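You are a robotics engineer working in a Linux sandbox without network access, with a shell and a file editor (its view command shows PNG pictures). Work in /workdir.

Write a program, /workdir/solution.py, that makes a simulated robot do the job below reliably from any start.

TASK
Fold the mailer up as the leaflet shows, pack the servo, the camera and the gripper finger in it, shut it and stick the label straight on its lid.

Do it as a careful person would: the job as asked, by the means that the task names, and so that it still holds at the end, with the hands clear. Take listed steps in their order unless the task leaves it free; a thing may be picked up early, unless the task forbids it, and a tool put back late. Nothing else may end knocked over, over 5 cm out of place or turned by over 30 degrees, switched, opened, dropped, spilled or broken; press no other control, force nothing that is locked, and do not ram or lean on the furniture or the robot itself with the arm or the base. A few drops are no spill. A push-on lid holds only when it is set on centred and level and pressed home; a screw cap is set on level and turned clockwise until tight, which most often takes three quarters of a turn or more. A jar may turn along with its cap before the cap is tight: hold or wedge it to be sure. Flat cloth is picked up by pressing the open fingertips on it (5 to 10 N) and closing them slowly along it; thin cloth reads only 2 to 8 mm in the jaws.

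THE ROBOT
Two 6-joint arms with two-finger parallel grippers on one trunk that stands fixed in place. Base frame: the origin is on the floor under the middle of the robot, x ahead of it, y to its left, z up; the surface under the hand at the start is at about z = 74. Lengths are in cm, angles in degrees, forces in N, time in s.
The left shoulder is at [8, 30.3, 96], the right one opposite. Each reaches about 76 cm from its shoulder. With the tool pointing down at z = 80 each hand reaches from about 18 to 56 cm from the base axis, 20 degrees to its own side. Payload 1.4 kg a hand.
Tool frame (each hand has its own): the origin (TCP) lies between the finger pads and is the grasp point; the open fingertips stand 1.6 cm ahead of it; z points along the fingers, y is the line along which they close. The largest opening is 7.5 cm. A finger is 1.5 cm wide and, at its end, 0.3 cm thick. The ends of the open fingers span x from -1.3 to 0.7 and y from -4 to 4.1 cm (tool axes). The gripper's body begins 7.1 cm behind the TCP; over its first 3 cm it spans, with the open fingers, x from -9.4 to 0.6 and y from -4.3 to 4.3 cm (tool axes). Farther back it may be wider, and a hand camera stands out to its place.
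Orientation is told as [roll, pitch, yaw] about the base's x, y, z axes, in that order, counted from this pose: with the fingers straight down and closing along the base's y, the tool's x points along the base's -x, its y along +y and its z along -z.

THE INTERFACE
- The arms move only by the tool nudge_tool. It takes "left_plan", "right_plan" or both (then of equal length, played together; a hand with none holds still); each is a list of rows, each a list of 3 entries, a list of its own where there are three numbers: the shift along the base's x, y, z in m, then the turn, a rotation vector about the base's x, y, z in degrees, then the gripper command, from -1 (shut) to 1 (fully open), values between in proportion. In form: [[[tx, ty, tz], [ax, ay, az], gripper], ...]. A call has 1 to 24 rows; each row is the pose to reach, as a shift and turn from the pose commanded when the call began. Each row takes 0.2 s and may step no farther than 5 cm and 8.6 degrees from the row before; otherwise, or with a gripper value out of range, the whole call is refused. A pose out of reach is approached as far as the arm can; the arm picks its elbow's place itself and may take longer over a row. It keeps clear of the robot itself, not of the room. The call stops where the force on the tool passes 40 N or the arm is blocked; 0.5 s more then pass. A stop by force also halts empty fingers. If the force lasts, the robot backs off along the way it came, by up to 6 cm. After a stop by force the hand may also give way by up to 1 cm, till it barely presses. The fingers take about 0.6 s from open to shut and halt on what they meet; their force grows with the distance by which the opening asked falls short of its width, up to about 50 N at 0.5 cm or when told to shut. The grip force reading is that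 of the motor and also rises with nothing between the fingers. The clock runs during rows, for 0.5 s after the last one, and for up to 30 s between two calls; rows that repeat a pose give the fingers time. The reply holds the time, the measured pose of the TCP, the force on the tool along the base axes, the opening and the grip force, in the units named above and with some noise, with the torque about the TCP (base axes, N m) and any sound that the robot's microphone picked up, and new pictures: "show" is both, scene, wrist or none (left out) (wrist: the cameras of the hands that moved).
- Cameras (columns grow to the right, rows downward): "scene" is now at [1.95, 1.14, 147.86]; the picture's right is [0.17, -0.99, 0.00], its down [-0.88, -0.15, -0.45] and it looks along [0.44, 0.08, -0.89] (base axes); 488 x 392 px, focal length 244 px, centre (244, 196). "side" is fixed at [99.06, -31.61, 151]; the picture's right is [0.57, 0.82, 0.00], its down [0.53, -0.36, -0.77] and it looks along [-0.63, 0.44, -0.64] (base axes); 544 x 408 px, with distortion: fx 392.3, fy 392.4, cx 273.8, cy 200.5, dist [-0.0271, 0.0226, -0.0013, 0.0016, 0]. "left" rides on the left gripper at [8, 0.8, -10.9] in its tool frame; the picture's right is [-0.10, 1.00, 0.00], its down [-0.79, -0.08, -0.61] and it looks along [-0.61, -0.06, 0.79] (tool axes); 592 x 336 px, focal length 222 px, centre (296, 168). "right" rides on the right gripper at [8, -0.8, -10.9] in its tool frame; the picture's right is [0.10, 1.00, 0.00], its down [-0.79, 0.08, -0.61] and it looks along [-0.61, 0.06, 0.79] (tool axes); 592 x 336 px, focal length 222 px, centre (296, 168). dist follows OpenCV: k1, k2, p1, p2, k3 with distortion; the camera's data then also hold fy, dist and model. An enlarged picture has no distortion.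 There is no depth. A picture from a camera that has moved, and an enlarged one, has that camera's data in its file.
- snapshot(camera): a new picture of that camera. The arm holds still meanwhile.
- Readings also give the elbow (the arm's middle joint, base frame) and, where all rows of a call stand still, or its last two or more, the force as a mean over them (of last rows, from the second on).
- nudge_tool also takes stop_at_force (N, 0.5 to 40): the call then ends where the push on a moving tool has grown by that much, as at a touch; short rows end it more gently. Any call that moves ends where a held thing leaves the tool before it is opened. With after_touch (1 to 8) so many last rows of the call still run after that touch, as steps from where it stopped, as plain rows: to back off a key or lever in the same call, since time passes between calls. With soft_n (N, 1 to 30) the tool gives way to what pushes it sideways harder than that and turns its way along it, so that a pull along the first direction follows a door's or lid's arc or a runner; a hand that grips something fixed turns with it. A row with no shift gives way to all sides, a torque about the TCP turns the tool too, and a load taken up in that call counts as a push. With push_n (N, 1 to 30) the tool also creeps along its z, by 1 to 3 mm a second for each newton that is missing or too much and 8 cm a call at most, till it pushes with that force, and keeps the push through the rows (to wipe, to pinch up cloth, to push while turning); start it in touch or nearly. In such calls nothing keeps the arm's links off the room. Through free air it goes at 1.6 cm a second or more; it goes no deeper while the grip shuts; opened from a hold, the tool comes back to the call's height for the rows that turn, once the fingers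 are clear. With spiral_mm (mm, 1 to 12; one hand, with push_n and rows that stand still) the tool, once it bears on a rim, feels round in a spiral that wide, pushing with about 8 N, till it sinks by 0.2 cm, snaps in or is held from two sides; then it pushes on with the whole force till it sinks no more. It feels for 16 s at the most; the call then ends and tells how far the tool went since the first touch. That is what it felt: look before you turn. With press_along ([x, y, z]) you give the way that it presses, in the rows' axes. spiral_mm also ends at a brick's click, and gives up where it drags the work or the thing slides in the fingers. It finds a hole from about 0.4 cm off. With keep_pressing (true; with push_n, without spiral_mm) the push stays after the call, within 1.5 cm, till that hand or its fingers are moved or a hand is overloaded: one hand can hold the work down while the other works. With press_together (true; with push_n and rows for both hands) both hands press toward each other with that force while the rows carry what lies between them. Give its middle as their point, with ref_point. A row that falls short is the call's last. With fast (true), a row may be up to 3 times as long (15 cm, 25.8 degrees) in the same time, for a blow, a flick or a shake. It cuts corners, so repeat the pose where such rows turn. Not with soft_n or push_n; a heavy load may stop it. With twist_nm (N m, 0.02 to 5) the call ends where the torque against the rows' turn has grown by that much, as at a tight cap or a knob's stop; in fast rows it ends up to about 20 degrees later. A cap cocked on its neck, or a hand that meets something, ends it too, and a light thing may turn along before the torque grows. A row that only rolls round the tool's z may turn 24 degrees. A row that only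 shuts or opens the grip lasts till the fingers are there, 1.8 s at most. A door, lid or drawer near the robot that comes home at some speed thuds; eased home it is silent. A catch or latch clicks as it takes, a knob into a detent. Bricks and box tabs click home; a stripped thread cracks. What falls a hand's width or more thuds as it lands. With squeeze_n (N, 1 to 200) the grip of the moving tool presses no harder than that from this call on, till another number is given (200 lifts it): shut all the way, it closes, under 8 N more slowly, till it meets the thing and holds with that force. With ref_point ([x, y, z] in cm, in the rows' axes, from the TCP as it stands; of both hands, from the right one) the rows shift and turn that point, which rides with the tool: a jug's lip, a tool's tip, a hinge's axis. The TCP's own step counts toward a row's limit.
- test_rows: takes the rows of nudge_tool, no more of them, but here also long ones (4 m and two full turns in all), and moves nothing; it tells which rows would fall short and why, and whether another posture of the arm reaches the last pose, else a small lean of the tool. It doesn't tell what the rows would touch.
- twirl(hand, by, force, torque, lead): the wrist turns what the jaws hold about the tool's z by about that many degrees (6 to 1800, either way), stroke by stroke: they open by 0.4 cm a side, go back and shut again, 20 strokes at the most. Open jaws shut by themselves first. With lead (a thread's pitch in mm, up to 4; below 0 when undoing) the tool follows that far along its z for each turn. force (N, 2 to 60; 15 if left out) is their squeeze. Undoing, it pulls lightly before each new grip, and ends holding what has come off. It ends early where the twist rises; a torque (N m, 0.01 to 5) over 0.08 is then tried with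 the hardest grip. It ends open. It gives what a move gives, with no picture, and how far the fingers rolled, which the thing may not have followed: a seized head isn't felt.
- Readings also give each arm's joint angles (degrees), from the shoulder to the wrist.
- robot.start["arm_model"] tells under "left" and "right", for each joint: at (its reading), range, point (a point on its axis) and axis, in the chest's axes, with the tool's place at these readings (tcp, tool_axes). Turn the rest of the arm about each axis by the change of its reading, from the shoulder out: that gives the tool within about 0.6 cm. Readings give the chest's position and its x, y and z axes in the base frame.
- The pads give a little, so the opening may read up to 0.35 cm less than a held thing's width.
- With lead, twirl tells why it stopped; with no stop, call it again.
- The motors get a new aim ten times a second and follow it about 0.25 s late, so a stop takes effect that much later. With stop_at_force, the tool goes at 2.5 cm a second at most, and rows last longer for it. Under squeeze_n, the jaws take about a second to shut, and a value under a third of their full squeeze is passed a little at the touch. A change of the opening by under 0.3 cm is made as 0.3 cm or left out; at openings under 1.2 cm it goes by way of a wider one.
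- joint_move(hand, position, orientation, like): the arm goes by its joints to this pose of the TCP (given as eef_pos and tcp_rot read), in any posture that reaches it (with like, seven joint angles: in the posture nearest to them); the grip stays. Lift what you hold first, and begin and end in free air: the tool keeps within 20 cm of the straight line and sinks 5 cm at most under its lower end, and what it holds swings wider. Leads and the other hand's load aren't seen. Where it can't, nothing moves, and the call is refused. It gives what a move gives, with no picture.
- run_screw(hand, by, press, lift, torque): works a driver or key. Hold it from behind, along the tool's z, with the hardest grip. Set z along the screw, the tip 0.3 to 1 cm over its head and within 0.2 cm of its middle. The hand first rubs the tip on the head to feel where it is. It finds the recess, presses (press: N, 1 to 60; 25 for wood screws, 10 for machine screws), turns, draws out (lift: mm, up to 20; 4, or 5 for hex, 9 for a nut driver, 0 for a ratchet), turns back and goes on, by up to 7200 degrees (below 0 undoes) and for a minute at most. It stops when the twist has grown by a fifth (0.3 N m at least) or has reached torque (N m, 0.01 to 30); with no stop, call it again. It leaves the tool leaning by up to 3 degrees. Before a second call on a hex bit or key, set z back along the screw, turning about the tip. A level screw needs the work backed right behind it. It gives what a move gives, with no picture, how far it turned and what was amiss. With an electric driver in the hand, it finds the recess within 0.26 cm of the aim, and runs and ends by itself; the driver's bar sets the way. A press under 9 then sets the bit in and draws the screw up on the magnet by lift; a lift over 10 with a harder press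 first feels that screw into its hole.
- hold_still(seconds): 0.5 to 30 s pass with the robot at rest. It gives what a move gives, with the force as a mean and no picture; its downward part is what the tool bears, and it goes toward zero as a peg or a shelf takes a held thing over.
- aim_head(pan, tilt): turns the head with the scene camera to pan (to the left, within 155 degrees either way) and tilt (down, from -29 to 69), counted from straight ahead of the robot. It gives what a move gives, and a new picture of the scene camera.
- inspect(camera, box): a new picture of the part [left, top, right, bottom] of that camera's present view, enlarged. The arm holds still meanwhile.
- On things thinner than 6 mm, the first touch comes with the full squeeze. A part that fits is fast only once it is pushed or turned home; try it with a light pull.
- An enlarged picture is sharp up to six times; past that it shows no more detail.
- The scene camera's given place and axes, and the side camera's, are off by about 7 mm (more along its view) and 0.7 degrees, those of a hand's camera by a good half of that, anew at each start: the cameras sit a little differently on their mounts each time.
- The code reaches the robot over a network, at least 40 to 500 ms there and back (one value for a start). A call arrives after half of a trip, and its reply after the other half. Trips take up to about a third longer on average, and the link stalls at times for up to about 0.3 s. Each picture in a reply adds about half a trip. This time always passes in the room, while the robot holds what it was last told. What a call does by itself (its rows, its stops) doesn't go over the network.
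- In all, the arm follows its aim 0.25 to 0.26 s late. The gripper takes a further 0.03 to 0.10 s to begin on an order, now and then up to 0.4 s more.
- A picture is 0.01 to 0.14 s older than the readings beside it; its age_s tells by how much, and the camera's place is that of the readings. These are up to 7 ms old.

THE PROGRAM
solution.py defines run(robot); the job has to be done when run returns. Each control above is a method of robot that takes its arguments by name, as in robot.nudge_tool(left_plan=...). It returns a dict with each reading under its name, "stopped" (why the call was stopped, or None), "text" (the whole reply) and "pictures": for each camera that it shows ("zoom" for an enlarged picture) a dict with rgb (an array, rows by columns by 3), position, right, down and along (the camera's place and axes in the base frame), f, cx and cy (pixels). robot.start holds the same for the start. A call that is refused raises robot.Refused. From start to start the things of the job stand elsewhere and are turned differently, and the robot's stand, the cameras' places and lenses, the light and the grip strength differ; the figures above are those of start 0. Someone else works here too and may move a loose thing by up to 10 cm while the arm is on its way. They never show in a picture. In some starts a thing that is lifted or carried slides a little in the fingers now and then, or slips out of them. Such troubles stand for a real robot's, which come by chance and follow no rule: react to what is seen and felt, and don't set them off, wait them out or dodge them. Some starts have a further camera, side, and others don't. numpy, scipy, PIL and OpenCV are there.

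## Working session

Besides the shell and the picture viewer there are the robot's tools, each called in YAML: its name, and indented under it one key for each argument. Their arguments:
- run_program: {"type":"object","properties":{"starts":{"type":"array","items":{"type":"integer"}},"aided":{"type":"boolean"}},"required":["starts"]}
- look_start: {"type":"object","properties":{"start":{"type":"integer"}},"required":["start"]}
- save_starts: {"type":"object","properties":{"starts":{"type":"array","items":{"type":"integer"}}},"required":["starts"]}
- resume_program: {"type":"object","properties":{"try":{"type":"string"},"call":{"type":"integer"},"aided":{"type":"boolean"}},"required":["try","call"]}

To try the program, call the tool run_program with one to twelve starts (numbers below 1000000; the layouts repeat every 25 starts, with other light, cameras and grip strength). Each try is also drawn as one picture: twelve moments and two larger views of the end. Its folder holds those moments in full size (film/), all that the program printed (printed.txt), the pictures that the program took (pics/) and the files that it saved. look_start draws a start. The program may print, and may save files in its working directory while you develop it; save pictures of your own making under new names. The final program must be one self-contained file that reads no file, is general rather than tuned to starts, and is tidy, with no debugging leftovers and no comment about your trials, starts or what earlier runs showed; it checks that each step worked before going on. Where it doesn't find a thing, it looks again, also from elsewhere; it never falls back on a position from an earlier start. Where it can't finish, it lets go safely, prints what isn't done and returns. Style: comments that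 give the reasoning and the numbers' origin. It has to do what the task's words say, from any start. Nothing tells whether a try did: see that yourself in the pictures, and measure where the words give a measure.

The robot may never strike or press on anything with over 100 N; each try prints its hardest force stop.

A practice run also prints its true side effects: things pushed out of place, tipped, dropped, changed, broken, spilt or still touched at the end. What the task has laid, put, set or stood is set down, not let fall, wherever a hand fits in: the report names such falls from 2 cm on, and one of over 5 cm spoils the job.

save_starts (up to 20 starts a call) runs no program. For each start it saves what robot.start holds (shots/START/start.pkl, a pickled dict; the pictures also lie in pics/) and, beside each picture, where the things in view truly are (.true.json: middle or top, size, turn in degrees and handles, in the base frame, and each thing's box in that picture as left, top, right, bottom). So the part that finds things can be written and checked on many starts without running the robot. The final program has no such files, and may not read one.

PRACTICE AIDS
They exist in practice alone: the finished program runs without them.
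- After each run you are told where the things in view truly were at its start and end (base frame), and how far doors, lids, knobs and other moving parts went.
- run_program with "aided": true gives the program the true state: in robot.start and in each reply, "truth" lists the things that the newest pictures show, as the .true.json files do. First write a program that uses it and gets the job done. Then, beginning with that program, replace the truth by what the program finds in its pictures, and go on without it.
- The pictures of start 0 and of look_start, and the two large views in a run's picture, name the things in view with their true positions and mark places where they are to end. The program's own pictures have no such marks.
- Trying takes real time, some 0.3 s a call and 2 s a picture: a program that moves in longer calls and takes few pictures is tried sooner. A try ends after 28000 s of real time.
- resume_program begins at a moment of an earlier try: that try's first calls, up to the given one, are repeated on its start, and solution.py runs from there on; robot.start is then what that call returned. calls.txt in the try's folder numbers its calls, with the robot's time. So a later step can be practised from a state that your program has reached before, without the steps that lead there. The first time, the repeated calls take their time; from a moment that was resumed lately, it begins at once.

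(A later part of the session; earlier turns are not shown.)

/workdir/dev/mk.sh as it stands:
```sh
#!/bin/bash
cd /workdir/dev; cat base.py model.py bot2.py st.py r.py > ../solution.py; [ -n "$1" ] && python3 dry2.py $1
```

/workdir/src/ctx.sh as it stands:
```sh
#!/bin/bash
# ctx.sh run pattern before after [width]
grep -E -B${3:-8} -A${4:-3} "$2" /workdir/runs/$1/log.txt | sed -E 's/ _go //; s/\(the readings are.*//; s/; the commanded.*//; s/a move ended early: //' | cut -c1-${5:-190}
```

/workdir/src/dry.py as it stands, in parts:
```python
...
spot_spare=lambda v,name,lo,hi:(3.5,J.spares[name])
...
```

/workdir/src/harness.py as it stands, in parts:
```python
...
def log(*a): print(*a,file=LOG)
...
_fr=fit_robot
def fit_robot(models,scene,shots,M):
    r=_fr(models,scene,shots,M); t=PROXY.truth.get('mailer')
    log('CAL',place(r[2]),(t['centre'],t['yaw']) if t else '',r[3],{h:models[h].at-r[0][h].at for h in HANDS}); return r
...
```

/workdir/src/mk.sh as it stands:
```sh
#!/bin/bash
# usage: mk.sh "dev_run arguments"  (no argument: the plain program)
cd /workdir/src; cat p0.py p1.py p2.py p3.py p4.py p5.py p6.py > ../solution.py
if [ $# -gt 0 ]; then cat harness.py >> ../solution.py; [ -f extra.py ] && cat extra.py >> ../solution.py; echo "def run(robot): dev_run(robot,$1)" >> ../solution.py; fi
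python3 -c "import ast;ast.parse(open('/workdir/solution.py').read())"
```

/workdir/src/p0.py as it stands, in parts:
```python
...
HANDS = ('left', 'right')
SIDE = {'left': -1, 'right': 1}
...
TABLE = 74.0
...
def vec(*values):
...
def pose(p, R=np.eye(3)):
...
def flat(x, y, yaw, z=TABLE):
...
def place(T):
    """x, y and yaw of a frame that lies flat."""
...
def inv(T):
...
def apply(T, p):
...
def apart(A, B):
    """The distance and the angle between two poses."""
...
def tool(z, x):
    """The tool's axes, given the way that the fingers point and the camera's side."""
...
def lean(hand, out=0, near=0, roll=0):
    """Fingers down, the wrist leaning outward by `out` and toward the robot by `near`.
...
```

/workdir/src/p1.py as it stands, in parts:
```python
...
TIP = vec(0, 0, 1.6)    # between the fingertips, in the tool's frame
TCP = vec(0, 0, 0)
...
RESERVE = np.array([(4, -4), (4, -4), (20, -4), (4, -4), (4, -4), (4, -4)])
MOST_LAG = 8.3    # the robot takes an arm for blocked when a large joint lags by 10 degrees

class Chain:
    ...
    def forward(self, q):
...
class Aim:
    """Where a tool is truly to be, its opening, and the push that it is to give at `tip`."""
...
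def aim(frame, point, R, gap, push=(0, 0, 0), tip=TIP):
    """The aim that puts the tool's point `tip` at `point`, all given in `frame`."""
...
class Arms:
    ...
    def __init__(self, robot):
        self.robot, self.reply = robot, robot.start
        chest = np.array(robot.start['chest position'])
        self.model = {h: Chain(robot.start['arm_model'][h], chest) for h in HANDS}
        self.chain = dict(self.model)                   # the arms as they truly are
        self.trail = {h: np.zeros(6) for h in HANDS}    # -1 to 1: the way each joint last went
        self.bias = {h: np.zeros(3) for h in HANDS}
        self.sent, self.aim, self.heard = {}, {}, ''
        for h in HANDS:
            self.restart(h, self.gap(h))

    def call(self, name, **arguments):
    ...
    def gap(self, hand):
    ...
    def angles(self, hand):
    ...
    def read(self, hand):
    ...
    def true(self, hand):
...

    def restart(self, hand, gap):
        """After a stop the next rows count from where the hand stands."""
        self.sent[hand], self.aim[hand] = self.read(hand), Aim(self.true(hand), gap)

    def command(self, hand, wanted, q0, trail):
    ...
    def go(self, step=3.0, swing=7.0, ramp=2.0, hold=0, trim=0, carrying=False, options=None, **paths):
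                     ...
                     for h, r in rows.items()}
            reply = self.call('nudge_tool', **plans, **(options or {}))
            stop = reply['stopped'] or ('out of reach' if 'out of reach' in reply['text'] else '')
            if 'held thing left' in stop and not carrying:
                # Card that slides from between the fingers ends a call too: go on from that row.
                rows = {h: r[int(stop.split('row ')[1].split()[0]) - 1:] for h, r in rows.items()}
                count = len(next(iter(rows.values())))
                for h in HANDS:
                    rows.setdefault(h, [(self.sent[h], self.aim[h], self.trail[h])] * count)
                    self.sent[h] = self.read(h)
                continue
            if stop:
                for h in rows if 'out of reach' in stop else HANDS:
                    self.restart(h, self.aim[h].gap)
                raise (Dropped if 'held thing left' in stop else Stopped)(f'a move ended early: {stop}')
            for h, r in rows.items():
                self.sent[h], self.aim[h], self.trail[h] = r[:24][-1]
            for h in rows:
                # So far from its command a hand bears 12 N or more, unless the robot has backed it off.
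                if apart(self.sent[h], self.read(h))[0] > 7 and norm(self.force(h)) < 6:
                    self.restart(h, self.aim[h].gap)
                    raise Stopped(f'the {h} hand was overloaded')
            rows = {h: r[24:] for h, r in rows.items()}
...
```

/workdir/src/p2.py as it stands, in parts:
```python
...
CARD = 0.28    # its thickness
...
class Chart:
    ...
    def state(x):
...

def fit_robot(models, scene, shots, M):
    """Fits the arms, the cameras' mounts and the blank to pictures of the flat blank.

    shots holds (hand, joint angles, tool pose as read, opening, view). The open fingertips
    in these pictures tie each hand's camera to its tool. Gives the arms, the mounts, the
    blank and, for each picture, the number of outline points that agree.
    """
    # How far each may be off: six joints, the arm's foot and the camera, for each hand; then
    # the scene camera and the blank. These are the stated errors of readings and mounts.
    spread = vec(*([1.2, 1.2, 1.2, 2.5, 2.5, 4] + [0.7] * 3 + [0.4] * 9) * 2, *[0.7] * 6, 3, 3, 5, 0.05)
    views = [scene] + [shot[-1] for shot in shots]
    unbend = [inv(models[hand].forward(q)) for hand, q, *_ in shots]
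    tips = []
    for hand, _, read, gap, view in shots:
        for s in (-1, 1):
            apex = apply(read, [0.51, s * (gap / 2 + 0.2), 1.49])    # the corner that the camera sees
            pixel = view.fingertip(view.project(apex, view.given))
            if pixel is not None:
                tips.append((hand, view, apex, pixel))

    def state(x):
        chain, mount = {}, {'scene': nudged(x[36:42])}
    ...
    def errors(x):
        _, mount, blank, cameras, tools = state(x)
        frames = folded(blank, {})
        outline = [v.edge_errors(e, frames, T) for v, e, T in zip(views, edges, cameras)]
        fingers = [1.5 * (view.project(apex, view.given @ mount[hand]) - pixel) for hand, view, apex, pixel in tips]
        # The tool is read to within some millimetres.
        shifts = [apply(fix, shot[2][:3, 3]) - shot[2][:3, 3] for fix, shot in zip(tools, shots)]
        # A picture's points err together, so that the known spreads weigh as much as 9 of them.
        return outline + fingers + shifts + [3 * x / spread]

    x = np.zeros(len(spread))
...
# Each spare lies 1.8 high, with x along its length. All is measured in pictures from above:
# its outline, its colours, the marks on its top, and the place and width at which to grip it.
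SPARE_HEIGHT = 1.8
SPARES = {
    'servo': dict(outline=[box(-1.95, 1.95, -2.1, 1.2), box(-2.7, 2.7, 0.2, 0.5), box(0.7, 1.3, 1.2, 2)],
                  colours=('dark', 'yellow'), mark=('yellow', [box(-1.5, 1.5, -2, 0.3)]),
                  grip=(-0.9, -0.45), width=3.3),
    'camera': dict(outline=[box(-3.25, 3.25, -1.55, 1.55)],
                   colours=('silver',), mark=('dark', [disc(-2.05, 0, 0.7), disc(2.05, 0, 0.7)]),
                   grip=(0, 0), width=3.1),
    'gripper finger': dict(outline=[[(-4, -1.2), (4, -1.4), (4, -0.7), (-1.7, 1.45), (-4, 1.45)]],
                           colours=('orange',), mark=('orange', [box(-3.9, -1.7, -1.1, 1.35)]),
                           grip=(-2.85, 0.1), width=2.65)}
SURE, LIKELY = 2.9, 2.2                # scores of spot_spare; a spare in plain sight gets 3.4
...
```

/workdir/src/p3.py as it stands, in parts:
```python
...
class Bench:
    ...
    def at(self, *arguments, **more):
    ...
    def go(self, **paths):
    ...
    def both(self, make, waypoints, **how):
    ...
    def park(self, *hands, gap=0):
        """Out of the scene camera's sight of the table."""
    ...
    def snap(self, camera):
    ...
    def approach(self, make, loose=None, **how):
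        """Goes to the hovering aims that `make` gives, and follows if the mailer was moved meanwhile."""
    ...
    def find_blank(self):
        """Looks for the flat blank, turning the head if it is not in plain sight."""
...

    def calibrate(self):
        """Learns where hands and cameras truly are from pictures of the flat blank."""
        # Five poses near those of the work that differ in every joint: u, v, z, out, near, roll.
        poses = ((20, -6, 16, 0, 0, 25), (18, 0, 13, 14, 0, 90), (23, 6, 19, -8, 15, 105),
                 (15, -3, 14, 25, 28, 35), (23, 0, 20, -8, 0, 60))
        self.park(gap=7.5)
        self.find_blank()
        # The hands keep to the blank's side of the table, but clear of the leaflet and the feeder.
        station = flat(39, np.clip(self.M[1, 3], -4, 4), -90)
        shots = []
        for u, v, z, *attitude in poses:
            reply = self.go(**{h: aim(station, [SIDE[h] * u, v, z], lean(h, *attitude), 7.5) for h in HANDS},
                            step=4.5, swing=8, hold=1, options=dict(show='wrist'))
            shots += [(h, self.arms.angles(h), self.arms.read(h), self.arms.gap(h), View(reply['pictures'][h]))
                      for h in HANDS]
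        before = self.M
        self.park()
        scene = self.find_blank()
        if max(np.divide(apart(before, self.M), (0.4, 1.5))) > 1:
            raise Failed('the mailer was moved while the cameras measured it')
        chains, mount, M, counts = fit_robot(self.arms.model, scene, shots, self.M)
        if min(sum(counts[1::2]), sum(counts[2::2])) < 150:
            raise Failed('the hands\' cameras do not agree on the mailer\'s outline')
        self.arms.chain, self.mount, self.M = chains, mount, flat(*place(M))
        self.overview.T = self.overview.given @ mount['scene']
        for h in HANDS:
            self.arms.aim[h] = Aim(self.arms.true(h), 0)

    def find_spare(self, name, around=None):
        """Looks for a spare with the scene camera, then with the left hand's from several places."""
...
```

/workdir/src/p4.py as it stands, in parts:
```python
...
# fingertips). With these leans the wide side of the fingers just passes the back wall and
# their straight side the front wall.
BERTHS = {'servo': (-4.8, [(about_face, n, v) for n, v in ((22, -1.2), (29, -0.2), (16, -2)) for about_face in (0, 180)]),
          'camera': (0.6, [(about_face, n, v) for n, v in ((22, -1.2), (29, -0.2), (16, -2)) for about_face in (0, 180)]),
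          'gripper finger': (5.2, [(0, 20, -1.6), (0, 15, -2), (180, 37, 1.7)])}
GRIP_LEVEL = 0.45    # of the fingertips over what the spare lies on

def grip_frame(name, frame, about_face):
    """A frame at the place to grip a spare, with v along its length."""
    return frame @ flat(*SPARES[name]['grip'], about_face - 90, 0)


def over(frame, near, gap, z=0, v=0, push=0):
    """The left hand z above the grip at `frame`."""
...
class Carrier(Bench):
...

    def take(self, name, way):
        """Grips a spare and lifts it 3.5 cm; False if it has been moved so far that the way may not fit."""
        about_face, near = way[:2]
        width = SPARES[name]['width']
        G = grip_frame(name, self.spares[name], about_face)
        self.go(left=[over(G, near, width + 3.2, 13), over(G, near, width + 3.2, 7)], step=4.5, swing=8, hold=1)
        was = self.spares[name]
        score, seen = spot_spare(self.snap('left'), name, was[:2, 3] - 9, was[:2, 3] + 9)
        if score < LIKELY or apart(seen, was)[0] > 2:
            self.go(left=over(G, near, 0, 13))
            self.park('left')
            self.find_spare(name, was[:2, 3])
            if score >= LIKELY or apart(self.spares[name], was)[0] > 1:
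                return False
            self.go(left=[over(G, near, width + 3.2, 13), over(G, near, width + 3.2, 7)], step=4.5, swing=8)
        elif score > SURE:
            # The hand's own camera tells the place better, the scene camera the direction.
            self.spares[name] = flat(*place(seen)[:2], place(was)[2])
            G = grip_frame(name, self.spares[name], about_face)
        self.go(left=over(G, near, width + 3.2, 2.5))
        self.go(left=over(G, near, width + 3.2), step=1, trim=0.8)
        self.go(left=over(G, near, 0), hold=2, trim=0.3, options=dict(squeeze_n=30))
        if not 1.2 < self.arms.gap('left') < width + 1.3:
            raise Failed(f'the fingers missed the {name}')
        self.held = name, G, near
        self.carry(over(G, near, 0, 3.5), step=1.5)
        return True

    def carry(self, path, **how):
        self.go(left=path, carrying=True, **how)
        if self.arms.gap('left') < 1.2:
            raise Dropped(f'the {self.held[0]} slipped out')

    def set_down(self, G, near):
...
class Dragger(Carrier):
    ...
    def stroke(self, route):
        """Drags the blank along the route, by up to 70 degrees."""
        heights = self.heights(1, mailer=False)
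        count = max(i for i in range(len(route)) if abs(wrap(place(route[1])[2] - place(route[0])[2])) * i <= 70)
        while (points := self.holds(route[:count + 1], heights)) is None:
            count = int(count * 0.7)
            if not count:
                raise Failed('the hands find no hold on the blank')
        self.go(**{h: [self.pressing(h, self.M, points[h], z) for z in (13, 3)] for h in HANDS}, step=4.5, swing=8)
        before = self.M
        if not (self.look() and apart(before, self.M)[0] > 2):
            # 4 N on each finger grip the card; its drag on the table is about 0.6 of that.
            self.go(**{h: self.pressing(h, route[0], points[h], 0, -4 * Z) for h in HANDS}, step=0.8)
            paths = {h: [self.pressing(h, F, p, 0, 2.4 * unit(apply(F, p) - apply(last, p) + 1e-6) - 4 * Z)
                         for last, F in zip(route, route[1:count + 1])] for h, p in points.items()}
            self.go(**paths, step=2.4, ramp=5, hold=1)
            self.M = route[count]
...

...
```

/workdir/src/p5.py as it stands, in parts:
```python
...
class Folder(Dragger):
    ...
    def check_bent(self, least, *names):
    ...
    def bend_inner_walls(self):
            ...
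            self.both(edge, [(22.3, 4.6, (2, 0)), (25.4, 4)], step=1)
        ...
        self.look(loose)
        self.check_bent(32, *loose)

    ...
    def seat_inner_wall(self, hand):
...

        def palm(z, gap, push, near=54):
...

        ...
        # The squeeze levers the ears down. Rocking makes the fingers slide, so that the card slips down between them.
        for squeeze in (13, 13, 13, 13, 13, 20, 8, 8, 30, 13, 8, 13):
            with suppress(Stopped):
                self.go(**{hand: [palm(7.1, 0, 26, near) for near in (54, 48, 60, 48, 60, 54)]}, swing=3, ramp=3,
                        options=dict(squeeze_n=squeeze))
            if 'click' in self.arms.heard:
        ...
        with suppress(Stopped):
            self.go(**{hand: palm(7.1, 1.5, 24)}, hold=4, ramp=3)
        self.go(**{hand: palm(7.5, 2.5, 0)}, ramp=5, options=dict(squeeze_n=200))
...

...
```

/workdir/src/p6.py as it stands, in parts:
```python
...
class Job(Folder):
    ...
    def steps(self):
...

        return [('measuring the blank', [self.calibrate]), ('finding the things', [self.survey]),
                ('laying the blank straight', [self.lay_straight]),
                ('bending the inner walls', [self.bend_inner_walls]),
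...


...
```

```bash
cd /workdir/src; for s in 0 4; do ./ctx.sh 080_start$s "=== (8,3|9,3)" 0 11 230; done; grep -h -E "LABEL|LAB" ../runs/080_start0/log.txt | cut -c1-200 | tail -12
```

```text
=== 8,3 folding the right side call 148 t 269 15:43:31
149 r[8.6,-3.6,8.7] e[-0.9,-0.4,1.4] F[3,-8,17] g2.53  MAI(38.8,10.3,0.1,-89) Rt=36 
150 r[8.8,-3.4,7.6] e[-0.7,-0.2,0.5] F[0,-3,23] g2.66  Ri=112 Rt=43 
151 r[9.1,-2.9,7.6] e[-0.4,0.3,0.5] F[2,-1,21] g1.89  Rt=51 
152 r[9.3,-2.7,7.4] e[-0.2,0.5,0.3] F[2,0,20] g0.90  Ri=117 Rt=63 
153 r[9.0,5.5,3.8] e[0,0,0] F[-1,0,2] g0.93  MAI(39.2,10.3,0.3,-89,t1) Ri=101 Rt=79 stopped in row 17 (right hand): the arm was blocked
155 r[9.3,-2.9,7.2] e[-0.2,0.3,0.1] F[0,4,24] g0.93  Ri=90 Rt=90 
156 r[9.1,-2.7,7.2] e[-0.4,0.5,0.1] F[2,2,22] g1.54  MAI(38.7,10.2,0.2,-88) 
157 r[9.0,-2.8,7.8] e[-0.5,0.4,0.3] F[-1,2,-1] g2.53  
=== 8,4 folding the right side call 157 t 300 15:44:47
158 r[9.7,-1.7,3.7] e[0.2,-0.7,-0.8] F[2,-2,1] g2.53  
159 r[9.6,-1.8,3.7] e[0.1,-0.8,-0.8] F[1,-2,-1] g0.86  F=88 
--
=== 9,3 folding the left side call 181 t 336 15:46:06
183 l[-9.2,-3.7,7.6] e[0.3,-0.5,0.3] F[2,-9,22] g1.66  MAI(39.3,9.7,0.1,-91) Li=114 Lt=56 
184 l[-9.4,4.1,2.9] e[0,0,0] F[-1,-2,5] g0.93  Li=89 Lt=91 heard: click, click stopped in row 12 (left hand): the force on the tool passed its limit at 44 N 
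185 l[-9.2,4.4,2.9] e[0,0,0] F[1,0,1] g1.54  stopped in row 11 (left hand): the force on the tool passed its limit at 42 N 
186 l[-9.2,-3.2,7.5] e[0.3,0,0] F[0,0,0] g2.53  
=== 9,4 folding the left side call 186 t 346 15:46:29
187 l[-9.7,-1.8,3.6] e[-0.2,-0.8,-0.9] F[0,-1,0] g2.53 r[9.7,-1.2,4.2] e[0.2,-0.2,-0.3] F[-2,0,-1] g0.86  MAI(39.7,9.8,0.5,-88,t2) 
188 l[-9.6,-1.7,3.6] e[-0.1,-0.7,-0.9] F[0,-1,1] g0.86  
189 l[-9.5,-1.9,3.6] e[0,-0.9,-0.9] F[-2,-3,0] g0.86 r[9.7,-1.3,4.0] e[0.2,-0.3,-0.5] F[-1,1,-1] g0.86  MAI(44.8,2.1,0.5,-89,t2) 
190 l[-9.7,-1.3,4.2] e[-0.2,-0.3,-0.3] F[-1,-2,0] g0.86 r[9.6,-1.1,4.5] e[0.1,-0.1,0] F[0,0,-1] g0.86  MAI(45.2,2.1,1.0,-90,t2) 
191 l[-9.7,-1.5,3.8] e[-0.2,-0.5,-0.7] F[0,1,1] g2.94 r[9.5,-0.8,4.6] e[0,0.2,0.1] F[-2,1,-1] g2.94  MAI(45.3,2.0,0.1,-90) Lt=88 
192 l[-9.6,-5.2,11.2] e[-0.1,-0.7,-0.8] F[-1,-1,0] g2.94 r[9.6,-4.7,11.8] e[0.1,-0.2,-0.2] F[0,0,-1] g2.94  
=== 8,3 folding the right side call 168 t 287 15:44:06
169 r[8.7,-2.9,8.4] e[-0.8,0.3,1.1] F[3,-12,22] g2.09  MAI(39.8,-3.6,0.1,-85) Rt=44 
170 r[8.4,-2.1,7.7] e[-1.1,1.1,0.6] F[-1,-4,21] g2.61  Ri=112 
171 r[8.4,6.5,4.2] e[0,0,0] F[0,0,1] g2.06  Rt=49 stopped in row 17 (right hand): the arm was blocked
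172 r[8.9,6.7,4.6] e[0,0,0] F[1,0,6] g1.07  Rt=55 Ri=121 stopped in row 24 (right hand): the arm was blocked
173 r[9.0,6.7,4.4] e[0,0,0] F[0,0,4] g0.96  Rt=61 stopped in row 24 (right hand): the arm was blocked
174 r[9.0,6.7,4.4] e[0,0,0] F[0,1,3] g0.96  Rt=64 Ri=116 stopped in row 24 (right hand): the arm was blocked
176 r[9.1,6.5,4.0] e[0,0,0] F[-1,1,4] g0.90  MAI(39.7,-3.7,0.3,-87,t1) Rt=68 Ri=112 stopped in row 1 (right hand): the arm was blocked
177 r[9.1,6.5,4.2] e[0,0,0] F[1,1,4] g1.01  Rt=79 Ri=101 stopped in row 24 (right hand): the arm was blocked
178 r[9.2,6.3,4.1] e[0,0,0] F[0,0,2] g0.99  Rt=87 Ri=94 heard: click, click stopped in row 24 (right hand): the arm was blocked
179 r[9.0,-2.1,7.2] e[-0.5,1.1,0.1] F[2,3,22] g1.51  MAI(39.3,-3.7,0.2,-86) 
180 r[8.8,-2.5,7.8] e[-0.7,0.7,0.3] F[1,1,1] g2.52  MAI(39.0,-3.7,0.2,-88) 
--
=== 9,3 folding the left side call 203 t 373 15:47:23
205 l[-9.2,-3.6,8.0] e[0.3,-0.4,0.7] F[-2,-7,21] g1.62  MAI(39.1,-3.9,0.1,-89) Lt=58 Li=114 
206 l[-9.4,4.0,3.5] e[0,0,0] F[-1,-2,5] g0.93  Lt=91 Li=90 heard: click, click stopped in row 12 (left hand): the force on the tool passed its limit at 42 N 
207 l[-9.5,-3.6,7.0] e[0,-0.4,-0.1] F[-4,-7,34] g1.57  MAI(39.1,-4.0,0.2,-91) 
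208 l[-8.8,-3.2,7.9] e[0.7,0,0.4] F[1,-2,6] g2.46  
=== 9,4 folding the left side call 208 t 383 15:47:47
209 l[-9.8,-1.6,3.3] e[-0.3,-0.6,-1.2] F[-1,-2,1] g2.46 r[9.8,-1.4,4.0] e[0.3,-0.4,-0.5] F[0,0,-1] g0.87  MAI(39.2,-3.7,0.4,-89,t1) 
210 l[-9.7,-1.6,3.4] e[-0.2,-0.6,-1.1] F[0,-2,0] g0.84  
211 l[-9.6,-1.7,3.4] e[-0.1,-0.7,-1.1] F[-2,-2,1] g0.84 r[9.8,-1.4,4.1] e[0.3,-0.4,-0.4] F[2,-2,-1] g0.87  MAI(44.5,-1.6,0.4,-91,t2) 
212 l[-9.8,-1.1,4.2] e[-0.3,-0.1,-0.3] F[0,-2,0] g0.84 r[9.6,-1.0,4.5] e[0.1,0,0] F[0,0,0] g0.87  MAI(44.9,-1.4,1.0,-91,t1) 
213 l[-9.8,-1.4,3.8] e[-0.3,-0.4,-0.7] F[0,1,0] g2.96 r[9.6,-0.9,4.3] e[0.1,0.1,-0.2] F[0,0,0] g2.96  MAI(44.9,-1.4,0.1,-92) 
214 l[-9.9,-5.4,10.6] e[-0.4,-0.9,-1.4] F[0,1,0] g2.96 r[9.6,-4.6,11.7] e[0.1,-0.1,-0.3] F[-1,2,0] g2.96  
323 _go  r[27.5,-6.5,9.0] e[-0.1,-0.1,0.1] F[-1,0,-2] g4.00  LAB(41.9,-27.8,8.3,-99) 
324 _go  r[27.2,-7.7,8.0] e[0,0.2,0.2] F[0,2,0] g03  LAB(41.7,-27.7,8.7,-99,t3) 
325 _go  r[27.7,-5.1,13.3] e[-0.2,-0.1,-0.1] F[0,-1,-1] g03  LAB(42.8,-27.6,11.8,-98,t60) 
326 _go  r[27.7,-5.1,17.3] e[-0.2,-0.1,-0.1] F[0,0,-2] g03  LAB(42.8,-27.6,15.9,-98,t60) 
327 _go  r[17.9,-3.2,17.6] e[-0.1,-0.2,-0.4] F[0,1,1] g03  LAB(43.9,-17.4,16.4,-85,t50) 
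329 _go  l[-5.1,4.9,14.0] e[-0.1,-0.1,0.1] F[-2,-3,0] g00 r[2.4,-2.0,12.7] e[-0.1,-0.2,-0.2] F[0,0,1] g03  LAB(44.1,-1.7,11.5,-85,t29) 
331 _go  r[2.5,-1.8,10.9] e[0,0,0] F[0,1,1] g03  LAB(44.1,-1.5,9.6,-84,t29) 
332 _go  r[2.5,-1.8,9.2] e[0,-0.1,-0.1] F[1,-1,0] g03  LAB(44.3,-1.6,8.4,-84,t20) 
333 _go  r[2.3,-1.9,8.3] e[-0.2,0.2,0.1] F[-1,0,0] g03  LAB(44.4,-1.5,7.9,-84,t12) 
334 _go  r[2.5,-2.1,7.5] e[0,0.1,0] F[0,1,2] g03  LAB(44.3,-1.7,7.5,-84,t2) 
338 _go  r[2.5,-5.4,8.0] e[0,-0.1,-0.3] F[0,0,-1] g1.02  LAB(44.1,-1.8,7.0,-84,t2) 
345 LABEL 0.87 [ 44.2  -1.8 -84.8] 80.90 ([44.1, -1.7, 81.0], -84.0)
```

```bash
cd /workdir/src && cp -r /workdir/src /workdir/src_bak_080 && python3 - <<'EOF'
import re
def sub(f,a,b,n=1):
    s=open(f).read(); assert s.count(a)>=1,(f,a); assert n!=1 or s.count(a)==1,(f,a,s.count(a)); open(f,'w').write(s.replace(a,b))
# ---- p1: resync
sub('p1.py',"MOST_LAG = 8.3 ","MOST_LAG = 7.6 ")
sub('p1.py','''        self.sent, self.aim, self.heard = {}, {}, ''
        for h in HANDS:
            self.restart(h, self.gap(h))
''','''        self.sent = {h: self.read(h) for h in HANDS}    # the poses last commanded
        self.aim = {h: Aim(self.true(h), self.gap(h)) for h in HANDS}
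        self.heard = ''
''')
sub('p1.py','''    def restart(self, hand, gap):
        """After a stop the next rows count from where the hand stands."""
        self.sent[hand], self.aim[hand] = self.read(hand), Aim(self.true(hand), gap)
''','''    def restart(self, *hands):
        """A stop leaves the command up to 1.5 cm from where the hand is read; joint_move sets it there."""
        for hand in hands:
            self.sent[hand] = self.read(hand)
            with suppress(self.robot.Refused):
                self.call('joint_move', hand=hand, position=list(self.reply[hand + '_eef_pos']),
                          orientation=list(self.reply[hand + '_tcp_rot']), like=list(self.reply[hand + '_joint angles']))
            self.aim[hand] = Aim(self.true(hand), self.aim[hand].gap)
''')
sub('p1.py','''                    rows.setdefault(h, [(self.sent[h], self.aim[h], self.trail[h])] * count)
                    self.sent[h] = self.read(h)
                continue
''','''                    rows.setdefault(h, [(self.sent[h], self.aim[h], self.trail[h])] * count)
                self.restart(*HANDS)
                continue
''')
sub('p1.py','''                for h in rows if 'out of reach' in stop else HANDS:
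                    self.restart(h, self.aim[h].gap)
''','''                self.restart(*(rows if 'out of reach' in stop else HANDS))
''')
sub('p1.py',"self.restart(h, self.aim[h].gap)","self.restart(h)")
# ---- p2: touches in the fit
sub('p2.py','def fit_robot(models, scene, shots, M):','def fit_robot(models, scene, shots, touches, M):')
sub('p2.py','''    in these pictures tie each hand's camera to its tool. Gives the arms, the mounts, the
    blank and, for each picture, the number of outline points that agree.
''','''    in these pictures tie each hand's camera to its tool. touches holds (hand, joint angles,
    tool pose as read) with the fingertips on the blank. Gives the arms, the mounts, the
    blank and, for each picture, the number of outline points that agree.
''')
sub('p2.py','''        _, mount, blank, cameras, tools = state(x)
''','''        chain, mount, blank, cameras, tools = state(x)
''')
sub('p2.py','''        # A picture's points err together, so that the known spreads weigh as much as 9 of them.
        return outline + fingers + shifts + [3 * x / spread]
''','''        levels = vec(*(apply(chain[hand].forward(q) @ tip, TCP)[2] for hand, q, tip in fingertips)) - TABLE - CARD
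        # A picture's points err together, so that the known spreads weigh as much as 9 of them.
        return outline + fingers + shifts + [20 * levels, 3 * x / spread]
''')
sub('p2.py','''    tips = []
''','''    fingertips = [(hand, q, inv(models[hand].forward(q)) @ read @ pose(TIP)) for hand, q, read in touches]
    tips = []
''')
sub('p2.py',"apply(chain[hand].forward(q) @ tip, TCP)[2]","(chain[hand].forward(q) @ tip)[2, 3]")
# ---- p3
sub('p3.py','''    def calibrate(self):
        """Learns where hands and cameras truly are from pictures of the flat blank."""
''','''    def calibrate(self, in_place=False):
        """Learns where hands and cameras truly are from pictures of the flat blank.

        Once the blank is in place, the hands also touch it, which tells their height best.
        """
''')
sub('p3.py','''        self.park(gap=7.5)
        self.find_blank()
        # The hands keep to the blank's side of the table, but clear of the leaflet and the feeder.
        station = flat(39, np.clip(self.M[1, 3], -4, 4), -90)
        shots = []
''','''        if not in_place:
            self.park(gap=7.5)
            self.find_blank()
        # The hands keep to the blank's side of the table, but clear of the leaflet and the feeder.
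        station = self.M if in_place else flat(39, np.clip(self.M[1, 3], -4, 4), -90)
        shots, touches = [], []
''')
sub('p3.py','''        before = self.M
        self.park()
''','''        for u, v in ((21, 0), (12, 9), (12, -9)) if in_place else ():
            def finger(hand, z, push=0):
                return self.at([SIDE[hand] * u, v, CARD + z], lean(hand, 8), 0, [0, 0, -push])

            self.both(finger, [(3,), (1.3,)], step=4, hold=1)
            self.both(finger, [(0,), (0, 5)], step=0.5, hold=1)
            touches += [(h, self.arms.angles(h), self.arms.read(h)) for h in HANDS]
            self.both(finger, [(0.3,), (3 if v >= 0 else 12,)], ramp=5)
        before = self.M
        self.park()
''')
sub('p3.py',"fit_robot(self.arms.model, scene, shots, self.M)","fit_robot(self.arms.model, scene, shots, touches, self.M)")
sub('harness.py',"def fit_robot(models,scene,shots,M):\n    r=_fr(models,scene,shots,M)","def fit_robot(models,scene,shots,touches,M):\n    r=_fr(models,scene,shots,touches,M); log('TOUCH',vec(*[(r[0][h].forward(q)@inv(models[h].forward(q))@T@pose(TIP))[2,3]-74.28 for h,q,T in touches]))")
sub('p6.py',"[self.lay_straight]),","[self.lay_straight, partial(self.calibrate, in_place=True)]),")
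# ---- grips
sub('p2.py',"grip=(-0.9, -0.45), width=3.3)","grips=((-0.9, -0.45), (-0.8, -0.45)), width=3.3)")
sub('p2.py',"grip=(0, 0), width=3.1)","grips=((-1.3, 0), (1.3, 0)), width=3.1)")
sub('p2.py',"grip=(-2.85, 0.1), width=2.65)","grips=((-2.85, 0.1), (-2.35, 0.1)), width=2.65)")
sub('p2.py',"its outline, its colours, the marks on its top, and the place and width at which to grip it.","its outline, its colours, the marks on its top, where to grip it (and turned about), its width there.")
sub('p4.py',"*SPARES[name]['grip'], about_face - 90","*SPARES[name]['grips'][about_face // 180], about_face - 90")
s=open('p4.py').read()
a=s.index("BERTHS = {"); b=s.index("GRIP_LEVEL =")
s=s[:a]+'''BERTHS = {'servo': (-4.8, [(0, 22, -1.2), (180, 29, -0.1), (0, 29, -0.2), (0, 16, -2), (180, 36, 1.4)]),
          'camera': (0.6, [(about_face, n, v) for n, v in ((22, -1.2), (29, -0.2), (16, -2)) for about_face in (0, 180)]),
          'gripper finger': (5.2, [(0, 20, -1.6), (0, 15, -2), (180, 39, 2.2)])}
'''+s[b:]
s=s.replace("their straight side the front wall.\n","their straight side the front wall, and each spare stays 2 cm clear of the tuck flap's way.\n")
a=s.index("    def take(self"); b=s.index("    def carry(")
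s=s[:a]+'''    def take(self, name, way):
        """Grips a spare and lifts it 3.5 cm; False if it lies elsewhere than was thought."""
        about_face, near = way[:2]
        width = SPARES[name]['width']

        def hover(z, gap=width + 3.2):
            return over(grip_frame(name, self.spares[name], about_face), near, gap, z)

        def still_there(least):
            was = self.spares[name]
            score, seen = spot_spare(self.snap('left'), name, was[:2, 3] - 9, was[:2, 3] + 9)
            if score > SURE and apart(seen, was)[0] < 2:
                # The hand's own camera tells the place better, the scene camera the direction.
                self.spares[name] = flat(*place(seen)[:2], place(was)[2])
            return score > least and apart(seen, was)[0] < 2

        self.go(left=[hover(13), hover(7)], step=4.5, swing=8, hold=1)
        if still_there(1.5):
            self.go(left=hover(2.8), hold=1)
            if still_there(1.5):
                self.go(left=hover(0), step=1, trim=0.8)
                self.go(left=hover(0, 0), hold=5, trim=0.3, options=dict(squeeze_n=30))
                if 1.2 < self.arms.gap('left') < width + 1:
                    self.held = name, grip_frame(name, self.spares[name], about_face), near
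                    self.carry(hover(3.5, 0), step=1.5)
                    return True
                self.go(left=hover(0), hold=2, options=dict(squeeze_n=200))
        self.go(left=hover(13))
        self.park('left')
        self.find_spare(name, self.spares[name][:2, 3])
        return False

'''+s[b:]
open('p4.py','w').write(s)
# ---- seat
sub('p5.py','''        for squeeze in (13, 13, 13, 13, 13, 20, 8, 8, 30, 13, 8, 13):
            with suppress(Stopped):
                self.go(**{hand: [palm(7.1, 0, 26, near) for near in (54, 48, 60, 48, 60, 54)]}, swing=3, ramp=3,
''','''        for squeeze in (13, 13, 13, 13, 13, 13, 13, 20, 20, 8, 8, 30, 13, 8, 13, 13):
            with suppress(Stopped):
                self.go(**{hand: [palm(7.1, 0, 25, near) for near in (54, 48, 60, 48, 60, 54)]}, swing=3, ramp=3,
''')
sub('p5.py',"palm(7.1, 1.5, 24)}, hold=4","palm(7.1, 1.5, 18)}, hold=4")
sub('p5.py',"self.check_bent(32, *loose)","self.check_bent(24, *loose)")
EOF
grep -n "grip'\]" *.py; cat dry.py | head -80; cat fake.py
```

```text
# kinematic dry run of the whole job with vision replaced by the truth: dry.py layouts [-v] [-u until]
import sys,os,pickle,time,traceback
sys.path.insert(0,'/workdir/src'); sys.path.insert(0,'/workdir/dev')
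import fake
from lay import truth
from scipy.spatial import cKDTree
exec(''.join(open(f'/workdir/src/p{i}.py').read() for i in range(7)))
EDGES=[19.5,20,30,20,21,21,20.5,22,21.5,18,19,18,19.5,19,27,20.5,31.5,20,19.5,19,25,21,25.5,18.5,24.5]
verbose='-v' in sys.argv; until=int(sys.argv[sys.argv.index('-u')+1]) if '-u' in sys.argv else 99
class Dry(Job):
    def calibrate(s):
        T=s.T; s.M=flat(*T['mailer']['centre'][:2],T['mailer']['yaw']); s.park()
    def survey(s):
        T=s.T; s.edge=EDGES[s.n]; s.spares={k:flat(*T[k]['centre'][:2],T[k]['yaw']) for k in SPARES}; s.label=flat(*T['label']['centre'][:2],T['label']['yaw'],81.5)
        s.fixtures[:,:31]=PLATE
        v=View(s.arms.robot.start['pictures']['scene']); c=v.from_above(ROOM); P=ROOM.points()
        # leaflet: white cells at the back left, extended to the left
        w=cv2.morphologyEx((c['silver']&(c['white'])&(P[...,0]>50)&(P[...,1]>5)).astype(np.uint8),cv2.MORPH_OPEN,np.ones((3,3)))
        x,y=LEAF[s.n]; s.fixtures*=0; s.raise_fixtures((P[...,0]>x)&(P[...,1]>y)|(P[...,1]>YMAX[s.n]))
    def look(s,loose=None):
        for k in loose or (): s.folds.setdefault(k,0)
        return False
    def find_spare(s,*a): pass
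    def find_label(s): pass
    def snap(s,c): pass
    def zoom(s,*a): pass
    def check_grip(s,*a): pass
    def check_packed(s): pass
    def look_at_lid(s):
        s.go(right=s.arms.by_joints('right', s.at([21, -4, 19], lean('right', 14, 12, 90), 7.5), WRIST_DOWN)); return s.folds['lid']>60
    def check_follows(s,*a,**k): pass
    def set_aside(s,name,k):
        was=place(s.spares[name]); Job.set_aside(s,name,k); print('   aside',name,was,'->',place(s.spares[name]))
    def stroke(s,route):
        was=place(s.M); Job.stroke(s,route); print('   stroke',was,'->',place(s.M))
    def take(s,name,way):
        s.cur=name; print('   take',name,way); return Job.take(s,name,way)
    def seat_inner_wall(s,h):
        s.click=True; Job.seat_inner_wall(s,h)
LEAF={0:(58,10),1:(60,12),2:(73,13),3:(59,14),4:(62,9),5:(64,21),6:(60,2),7:(62,14),8:(63,2),9:(55,11),10:(57,18),11:(55,0),12:(60,11),13:(58,6),14:(69,11),15:(61,8),16:(73,10),17:(58,0),18:(59,11),19:(58,9),20:(66,14),21:(61,7),22:(67,18),23:(57,21),24:(66,13)}
YMAX=[62,58,55,63,56,70,50,60,49,59,67,48,60,52,59,54,57,48,58,57,63,54,66,70,61]
spot_spare=lambda v,name,lo,hi:(3.5,J.spares[name])
fit_label=lambda v,f,r:(f,1)
CLOUD=[]
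for o in OUTLINES:
    g=np.stack(np.meshgrid(np.arange(o[:,0].min(),o[:,0].max()+.01,.4),np.arange(o[:,1].min(),o[:,1].max()+.01,.4)),-1).reshape(-1,2)
    CLOUD.append(raised(np.array([p for p in g if cv2.pointPolygonTest(o.astype(np.float32),tuple(map(float,p)),True)>-0.02]),.14))
def watch(h,parts,T,gap):
    out=[]
    if J.label is None: return out
    H=J.heights(0,(),mailer=False)
    for k,p in parts.items():
        u=ROOM.at(H,p); d=(p[:,2]-TABLE-u)[(u>0)&(u!=PLATE)]
        if len(d) and d.min()<0.3 and k not in('upper',): out.append((f'{h[0]} {k}-fixture',d.min()))
        if k not in('fa','fb') and p[:,2].min()<TABLE+1 and k!='upper': out.append((f'{h[0]} {k}-table',p[:,2].min()-TABLE))
    if verbose:
        pts=np.vstack([apply(F,c) for F,c in zip(folded(J.M,J.folds),CLOUD)]); ids=np.concatenate([[i]*len(c) for i,c in enumerate(CLOUD)]); tree=cKDTree(pts)
        for k,p in parts.items():
            if k in('fa','fb'): p=p[np.linalg.norm(p-apply(T,[0,0,1.6]),axis=1)>3+gap/2]
            d,i=tree.query(p,distance_upper_bound=0.5)
            if d.min()<0.5: out.append((f'{h[0]} {k}-{list(PANELS)[ids[i[d.argmin()]]]}',d.min()))
    return out
for n in eval(sys.argv[1]):
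    R=fake.Fake(n); R.watch=watch; R.check='-q' not in sys.argv; J=Dry(R); J.T=truth(n); J.n=n; print('#### layout',n)
    call=J.arms.call
    def c(name,**k):
        r=call(name,**k); J.arms.heard+='click'
        if getattr(J,'cur',None) and r['left_finger_gap']<0.1: J.arms.reply=dict(r,left_finger_gap=3)
        return r
    J.arms.call=c
    try:
        for i,(what,step) in enumerate(J.steps()):
            if i>=until: break
            t0=time.time()
            if verbose or R.check: print('  =',what,R.n,round(R.r['t']))
            for m in step: m()
        print('   ok',R.n,round(R.r['t']),'work',place(J.work))
    except Failed as e: print('   FAILED',what,e,[f.name for f in traceback.extract_tb(e.__traceback__)][1:-3],traceback.extract_tb(e.__traceback__)[-5].line if len(traceback.extract_tb(e.__traceback__))>4 else '')
# kinematic stand-in for the robot: checks reach, hand-hand and hand-body clearance
import sys,pickle,os,runpy,json,glob,numpy as np
sys.path.insert(0,'/workdir/dev')
from base import *
import hand
from lay import truth
np.set_printoptions(legacy='1.25',suppress=True,precision=1,linewidth=200)
class Fake:
    class Refused(Exception): pass
    def __init__(s,n):
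        s.start=pickle.load(open(f'/workdir/shots/{n}/start.pkl','rb')); s.start['truth']=list(truth(n).values()); s.r=dict(s.start); s.r['text']=''; s.n=0; s.fake=n
        s.ch={h:Chain(s.start['arm_model'][h],np.array(s.start['chest position'])) for h in HANDS}
        s.T={h:pose(s.r[h+'_eef_pos'],from_rpy(s.r[h+'_tcp_rot'])) for h in HANDS}
        s.q={h:np.array(s.r[h+'_joint angles'])[[0,1,3,4,5,6]] for h in HANDS}; s.watch=None; s.check=True
    def nudge_tool(s,left_plan=None,right_plan=None,**k):
        s.r=dict(s.r); s.n+=1; T0=dict(s.T); N=len(left_plan or right_plan); worst={}
        for i in range(N):
            for h,pl in (('left',left_plan),('right',right_plan)):
                if pl is None: continue
                d,a,g=pl[i]; T=pose(T0[h][:3,3]+100*np.array(d),from_rotvec(a)@T0[h][:3,:3]); q,e=s.ch[h].solve(T,s.q[h])
                if e>0.1: print('ROW SHORT',s.n,h,i,T[:3,3].round(1),q.round(0),e)
                s.T[h],s.q[h]=T,q
                s.r[h+'_eef_pos']=T[:3,3].tolist(); s.r[h+'_tcp_rot']=to_rpy(T[:3,:3]).tolist(); s.r[h+'_joint angles']=np.insert(q,2,0).tolist(); s.r[h+'_finger_gap']=3.75*(g+1)
            if s.check and (N-1-i)%3==0:
                A={h:hand.arm(h,s.q[h],s.r[h+'_finger_gap']) for h in HANDS}; found=[]
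                if np.linalg.norm(s.T['left'][:3,3]-s.T['right'][:3,3])<45:
                    d=hand.dist(A['left'],A['right'])
                    if d[0]<3: found.append((f'hands {d[1]}-{d[2]}',d[0]))
                for h,pl in (('left',left_plan),('right',right_plan)):
                    if pl is None: continue
                    for kp,p in A[h].items():
                        db=np.hypot(np.maximum(p[:,0]-15,0),np.maximum(p[:,2]-89.5,0)).min()
                        if db<1 and kp not in('upper','fore'): found.append((f'{h[0]} {kp}-beam',db))
                    m=np.minimum(s.q[h]-s.ch[h].range[:,0],s.ch[h].range[:,1]-s.q[h])
                    if m.min()<5: found.append((f'{h[0]} J{m.argmin()+1}',m.min()))
                    if s.watch: found+=s.watch(h,A[h],s.T[h],s.r[h+'_finger_gap'])
                for kk,d in found: worst[kk]=min(worst.get(kk,99),d)
        if worst: print('  ',s.n,' '.join(f'[{k} {d:.1f}]' for k,d in worst.items()))
        s.r['t']+=0.5+0.2*N
        return s.r
    def __getattr__(s,n):
        if n.startswith('__'): raise AttributeError(n)
        def f(**k):
            s.n+=1; r=dict(s.r); r['pictures']=dict(s.start['pictures'],zoom=s.start['pictures']['scene']); return r
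        return f
if __name__=='__main__':
    os.makedirs('/tmp/dry',exist_ok=True); os.chdir('/tmp/dry')
    R=Fake(int(sys.argv[1])); runpy.run_path('/workdir/solution.py')['run'](R); print('dry ok',R.r['t'])
```

```bash
cd /workdir/src && cat > ed.py <<'EOF'
def sub(f,a,b,n=1):
    s=open(f).read(); assert s.count(a)>=1,(f,a); assert n!=1 or s.count(a)==1,(f,a,s.count(a)); open(f,'w').write(s.replace(a,b))
def between(f,a,b,new):
    s=open(f).read(); i=s.index(a); j=s.index(b,i) if b else len(s); open(f,'w').write(s[:i]+new+s[j:])
EOF
python3 - <<'EOF'
from ed import *
between('p3.py','    def calibrate(self','        for u, v, z, *attitude in poses','''    def calibrate(self, station=None, touches=()):
        """Learns where hands and cameras truly are from pictures of the flat blank, taken around `station`."""
        # Five poses near those of the work that differ in every joint: u, v, z, out, near, roll.
        poses = ((20, -6, 16, 0, 0, 25), (18, 0, 13, 14, 0, 90), (23, 6, 19, -8, 15, 105),
                 (15, -3, 14, 25, 28, 35), (23, 0, 20, -8, 0, 60))
        self.park(gap=7.5)
        self.find_blank()
        if station is None:
            # The hands keep to the blank's side of the table, but clear of the leaflet and the feeder.
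            station = flat(39, np.clip(self.M[1, 3], -4, 4), -90)
        shots = []
''')
between('p3.py','        for u, v in ((21, 0), (12, 9)','        before = self.M\n        self.park()','')
s=open('p4.py').read()
s+='''
    def calibrate_in_place(self):
        """Measures anew where the work is done; touching the blank tells the hands' height best."""
        def finger(hand, u, v, z, push=0):
            return self.at([SIDE[hand] * u, v, CARD + z], lean(hand, 8), 0, [0, 0, -push])

        touches = []
        self.approach(lambda: {h: finger(h, 21, 0, 12) for h in HANDS}, step=4.5, swing=8)
        for spot in ((21, 0), (12, 9), (12, -9)):
            self.both(finger, [(*spot, 3), (*spot, 1.3)], step=4)
            self.both(finger, [(*spot, 0), (*spot, 0, 5)], step=0.5, hold=1)
            touches += [(h, self.arms.angles(h), self.arms.read(h)) for h in HANDS]
            self.both(finger, [(*spot, 0.3), (*spot, 3)], ramp=5)
        self.both(finger, [(16, -6, 13)], step=4.5)
        self.calibrate(self.work, touches)
'''
open('p4.py','w').write(s)
sub('p6.py',"[self.lay_straight, partial(self.calibrate, in_place=True)]),","[self.lay_straight, self.calibrate_in_place, self.lay_straight]),")
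sub('p4.py',"def take(self, name, way):","def take(self, name, way, wary=True):")
sub('p4.py',"def still_there(least):","def still_there():")
sub('p4.py',"            return score > least and apart(seen, was)[0] < 2","            return not wary or score > 1.5 and apart(seen, was)[0] < 2")
sub('p4.py',"still_there(1.5)","still_there()",2)
sub('p4.py','''        self.find_spare(name, self.spares[name][:2, 3])
        return False
''','''        before = self.spares[name]
        self.find_spare(name, before[:2, 3])
        return wary and apart(before, self.spares[name])[0] < 1 and self.take(name, way, wary=False)
''')
sub('dry.py',"def calibrate(s):\n","def calibrate(s,*a):\n        if a: return s.park()\n")
sub('dry.py',"def take(s,name,way):","def take(s,name,way,**k):")
EOF
./mk.sh "tries=3" && timeout 500 python3 dry.py "[0,16,4]" -q 2>&1 | tail -30
```

```text
#### layout 0
   stroke [ 29.7   6.8 -85. ] -> [ 38.5   2.  -90. ]
   take servo (0, 22, -1.2)
   take camera (180, 22, -1.2)
   take gripper finger (180, 39, 2.2)
   ok 247 425 work [ 38.5   2.  -90. ]
#### layout 16
   take camera (180, 20)
   aside camera [ 39.4  15.8 131. ] -> [ 37.5  28.  180. ]
   stroke [  47.6  -10.9 -113. ] -> [ 47.  -0. -90.]
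   take servo (0, 22, -1.2)
   take camera (180, 22, -1.2)
   take gripper finger (0, 20, -1.6)
   ok 258 439 work [ 47.   0. -90.]
#### layout 4
   take gripper finger (180, 20)
   aside gripper finger [  38.4   17.7 -131. ] -> [ 41.  30. 180.]
   take camera (0, 20)
   aside camera [48.1 17.  27. ] -> [51. 22.  0.]
   stroke [ 40.9 -19.2 -27. ] -> [ 38.5  -4.  -90. ]
   take servo (0, 22, -1.2)
   take camera (0, 22, -1.2)
   take gripper finger (180, 39, 2.2)
   ok 270 457 work [ 38.5  -4.  -90. ]
```

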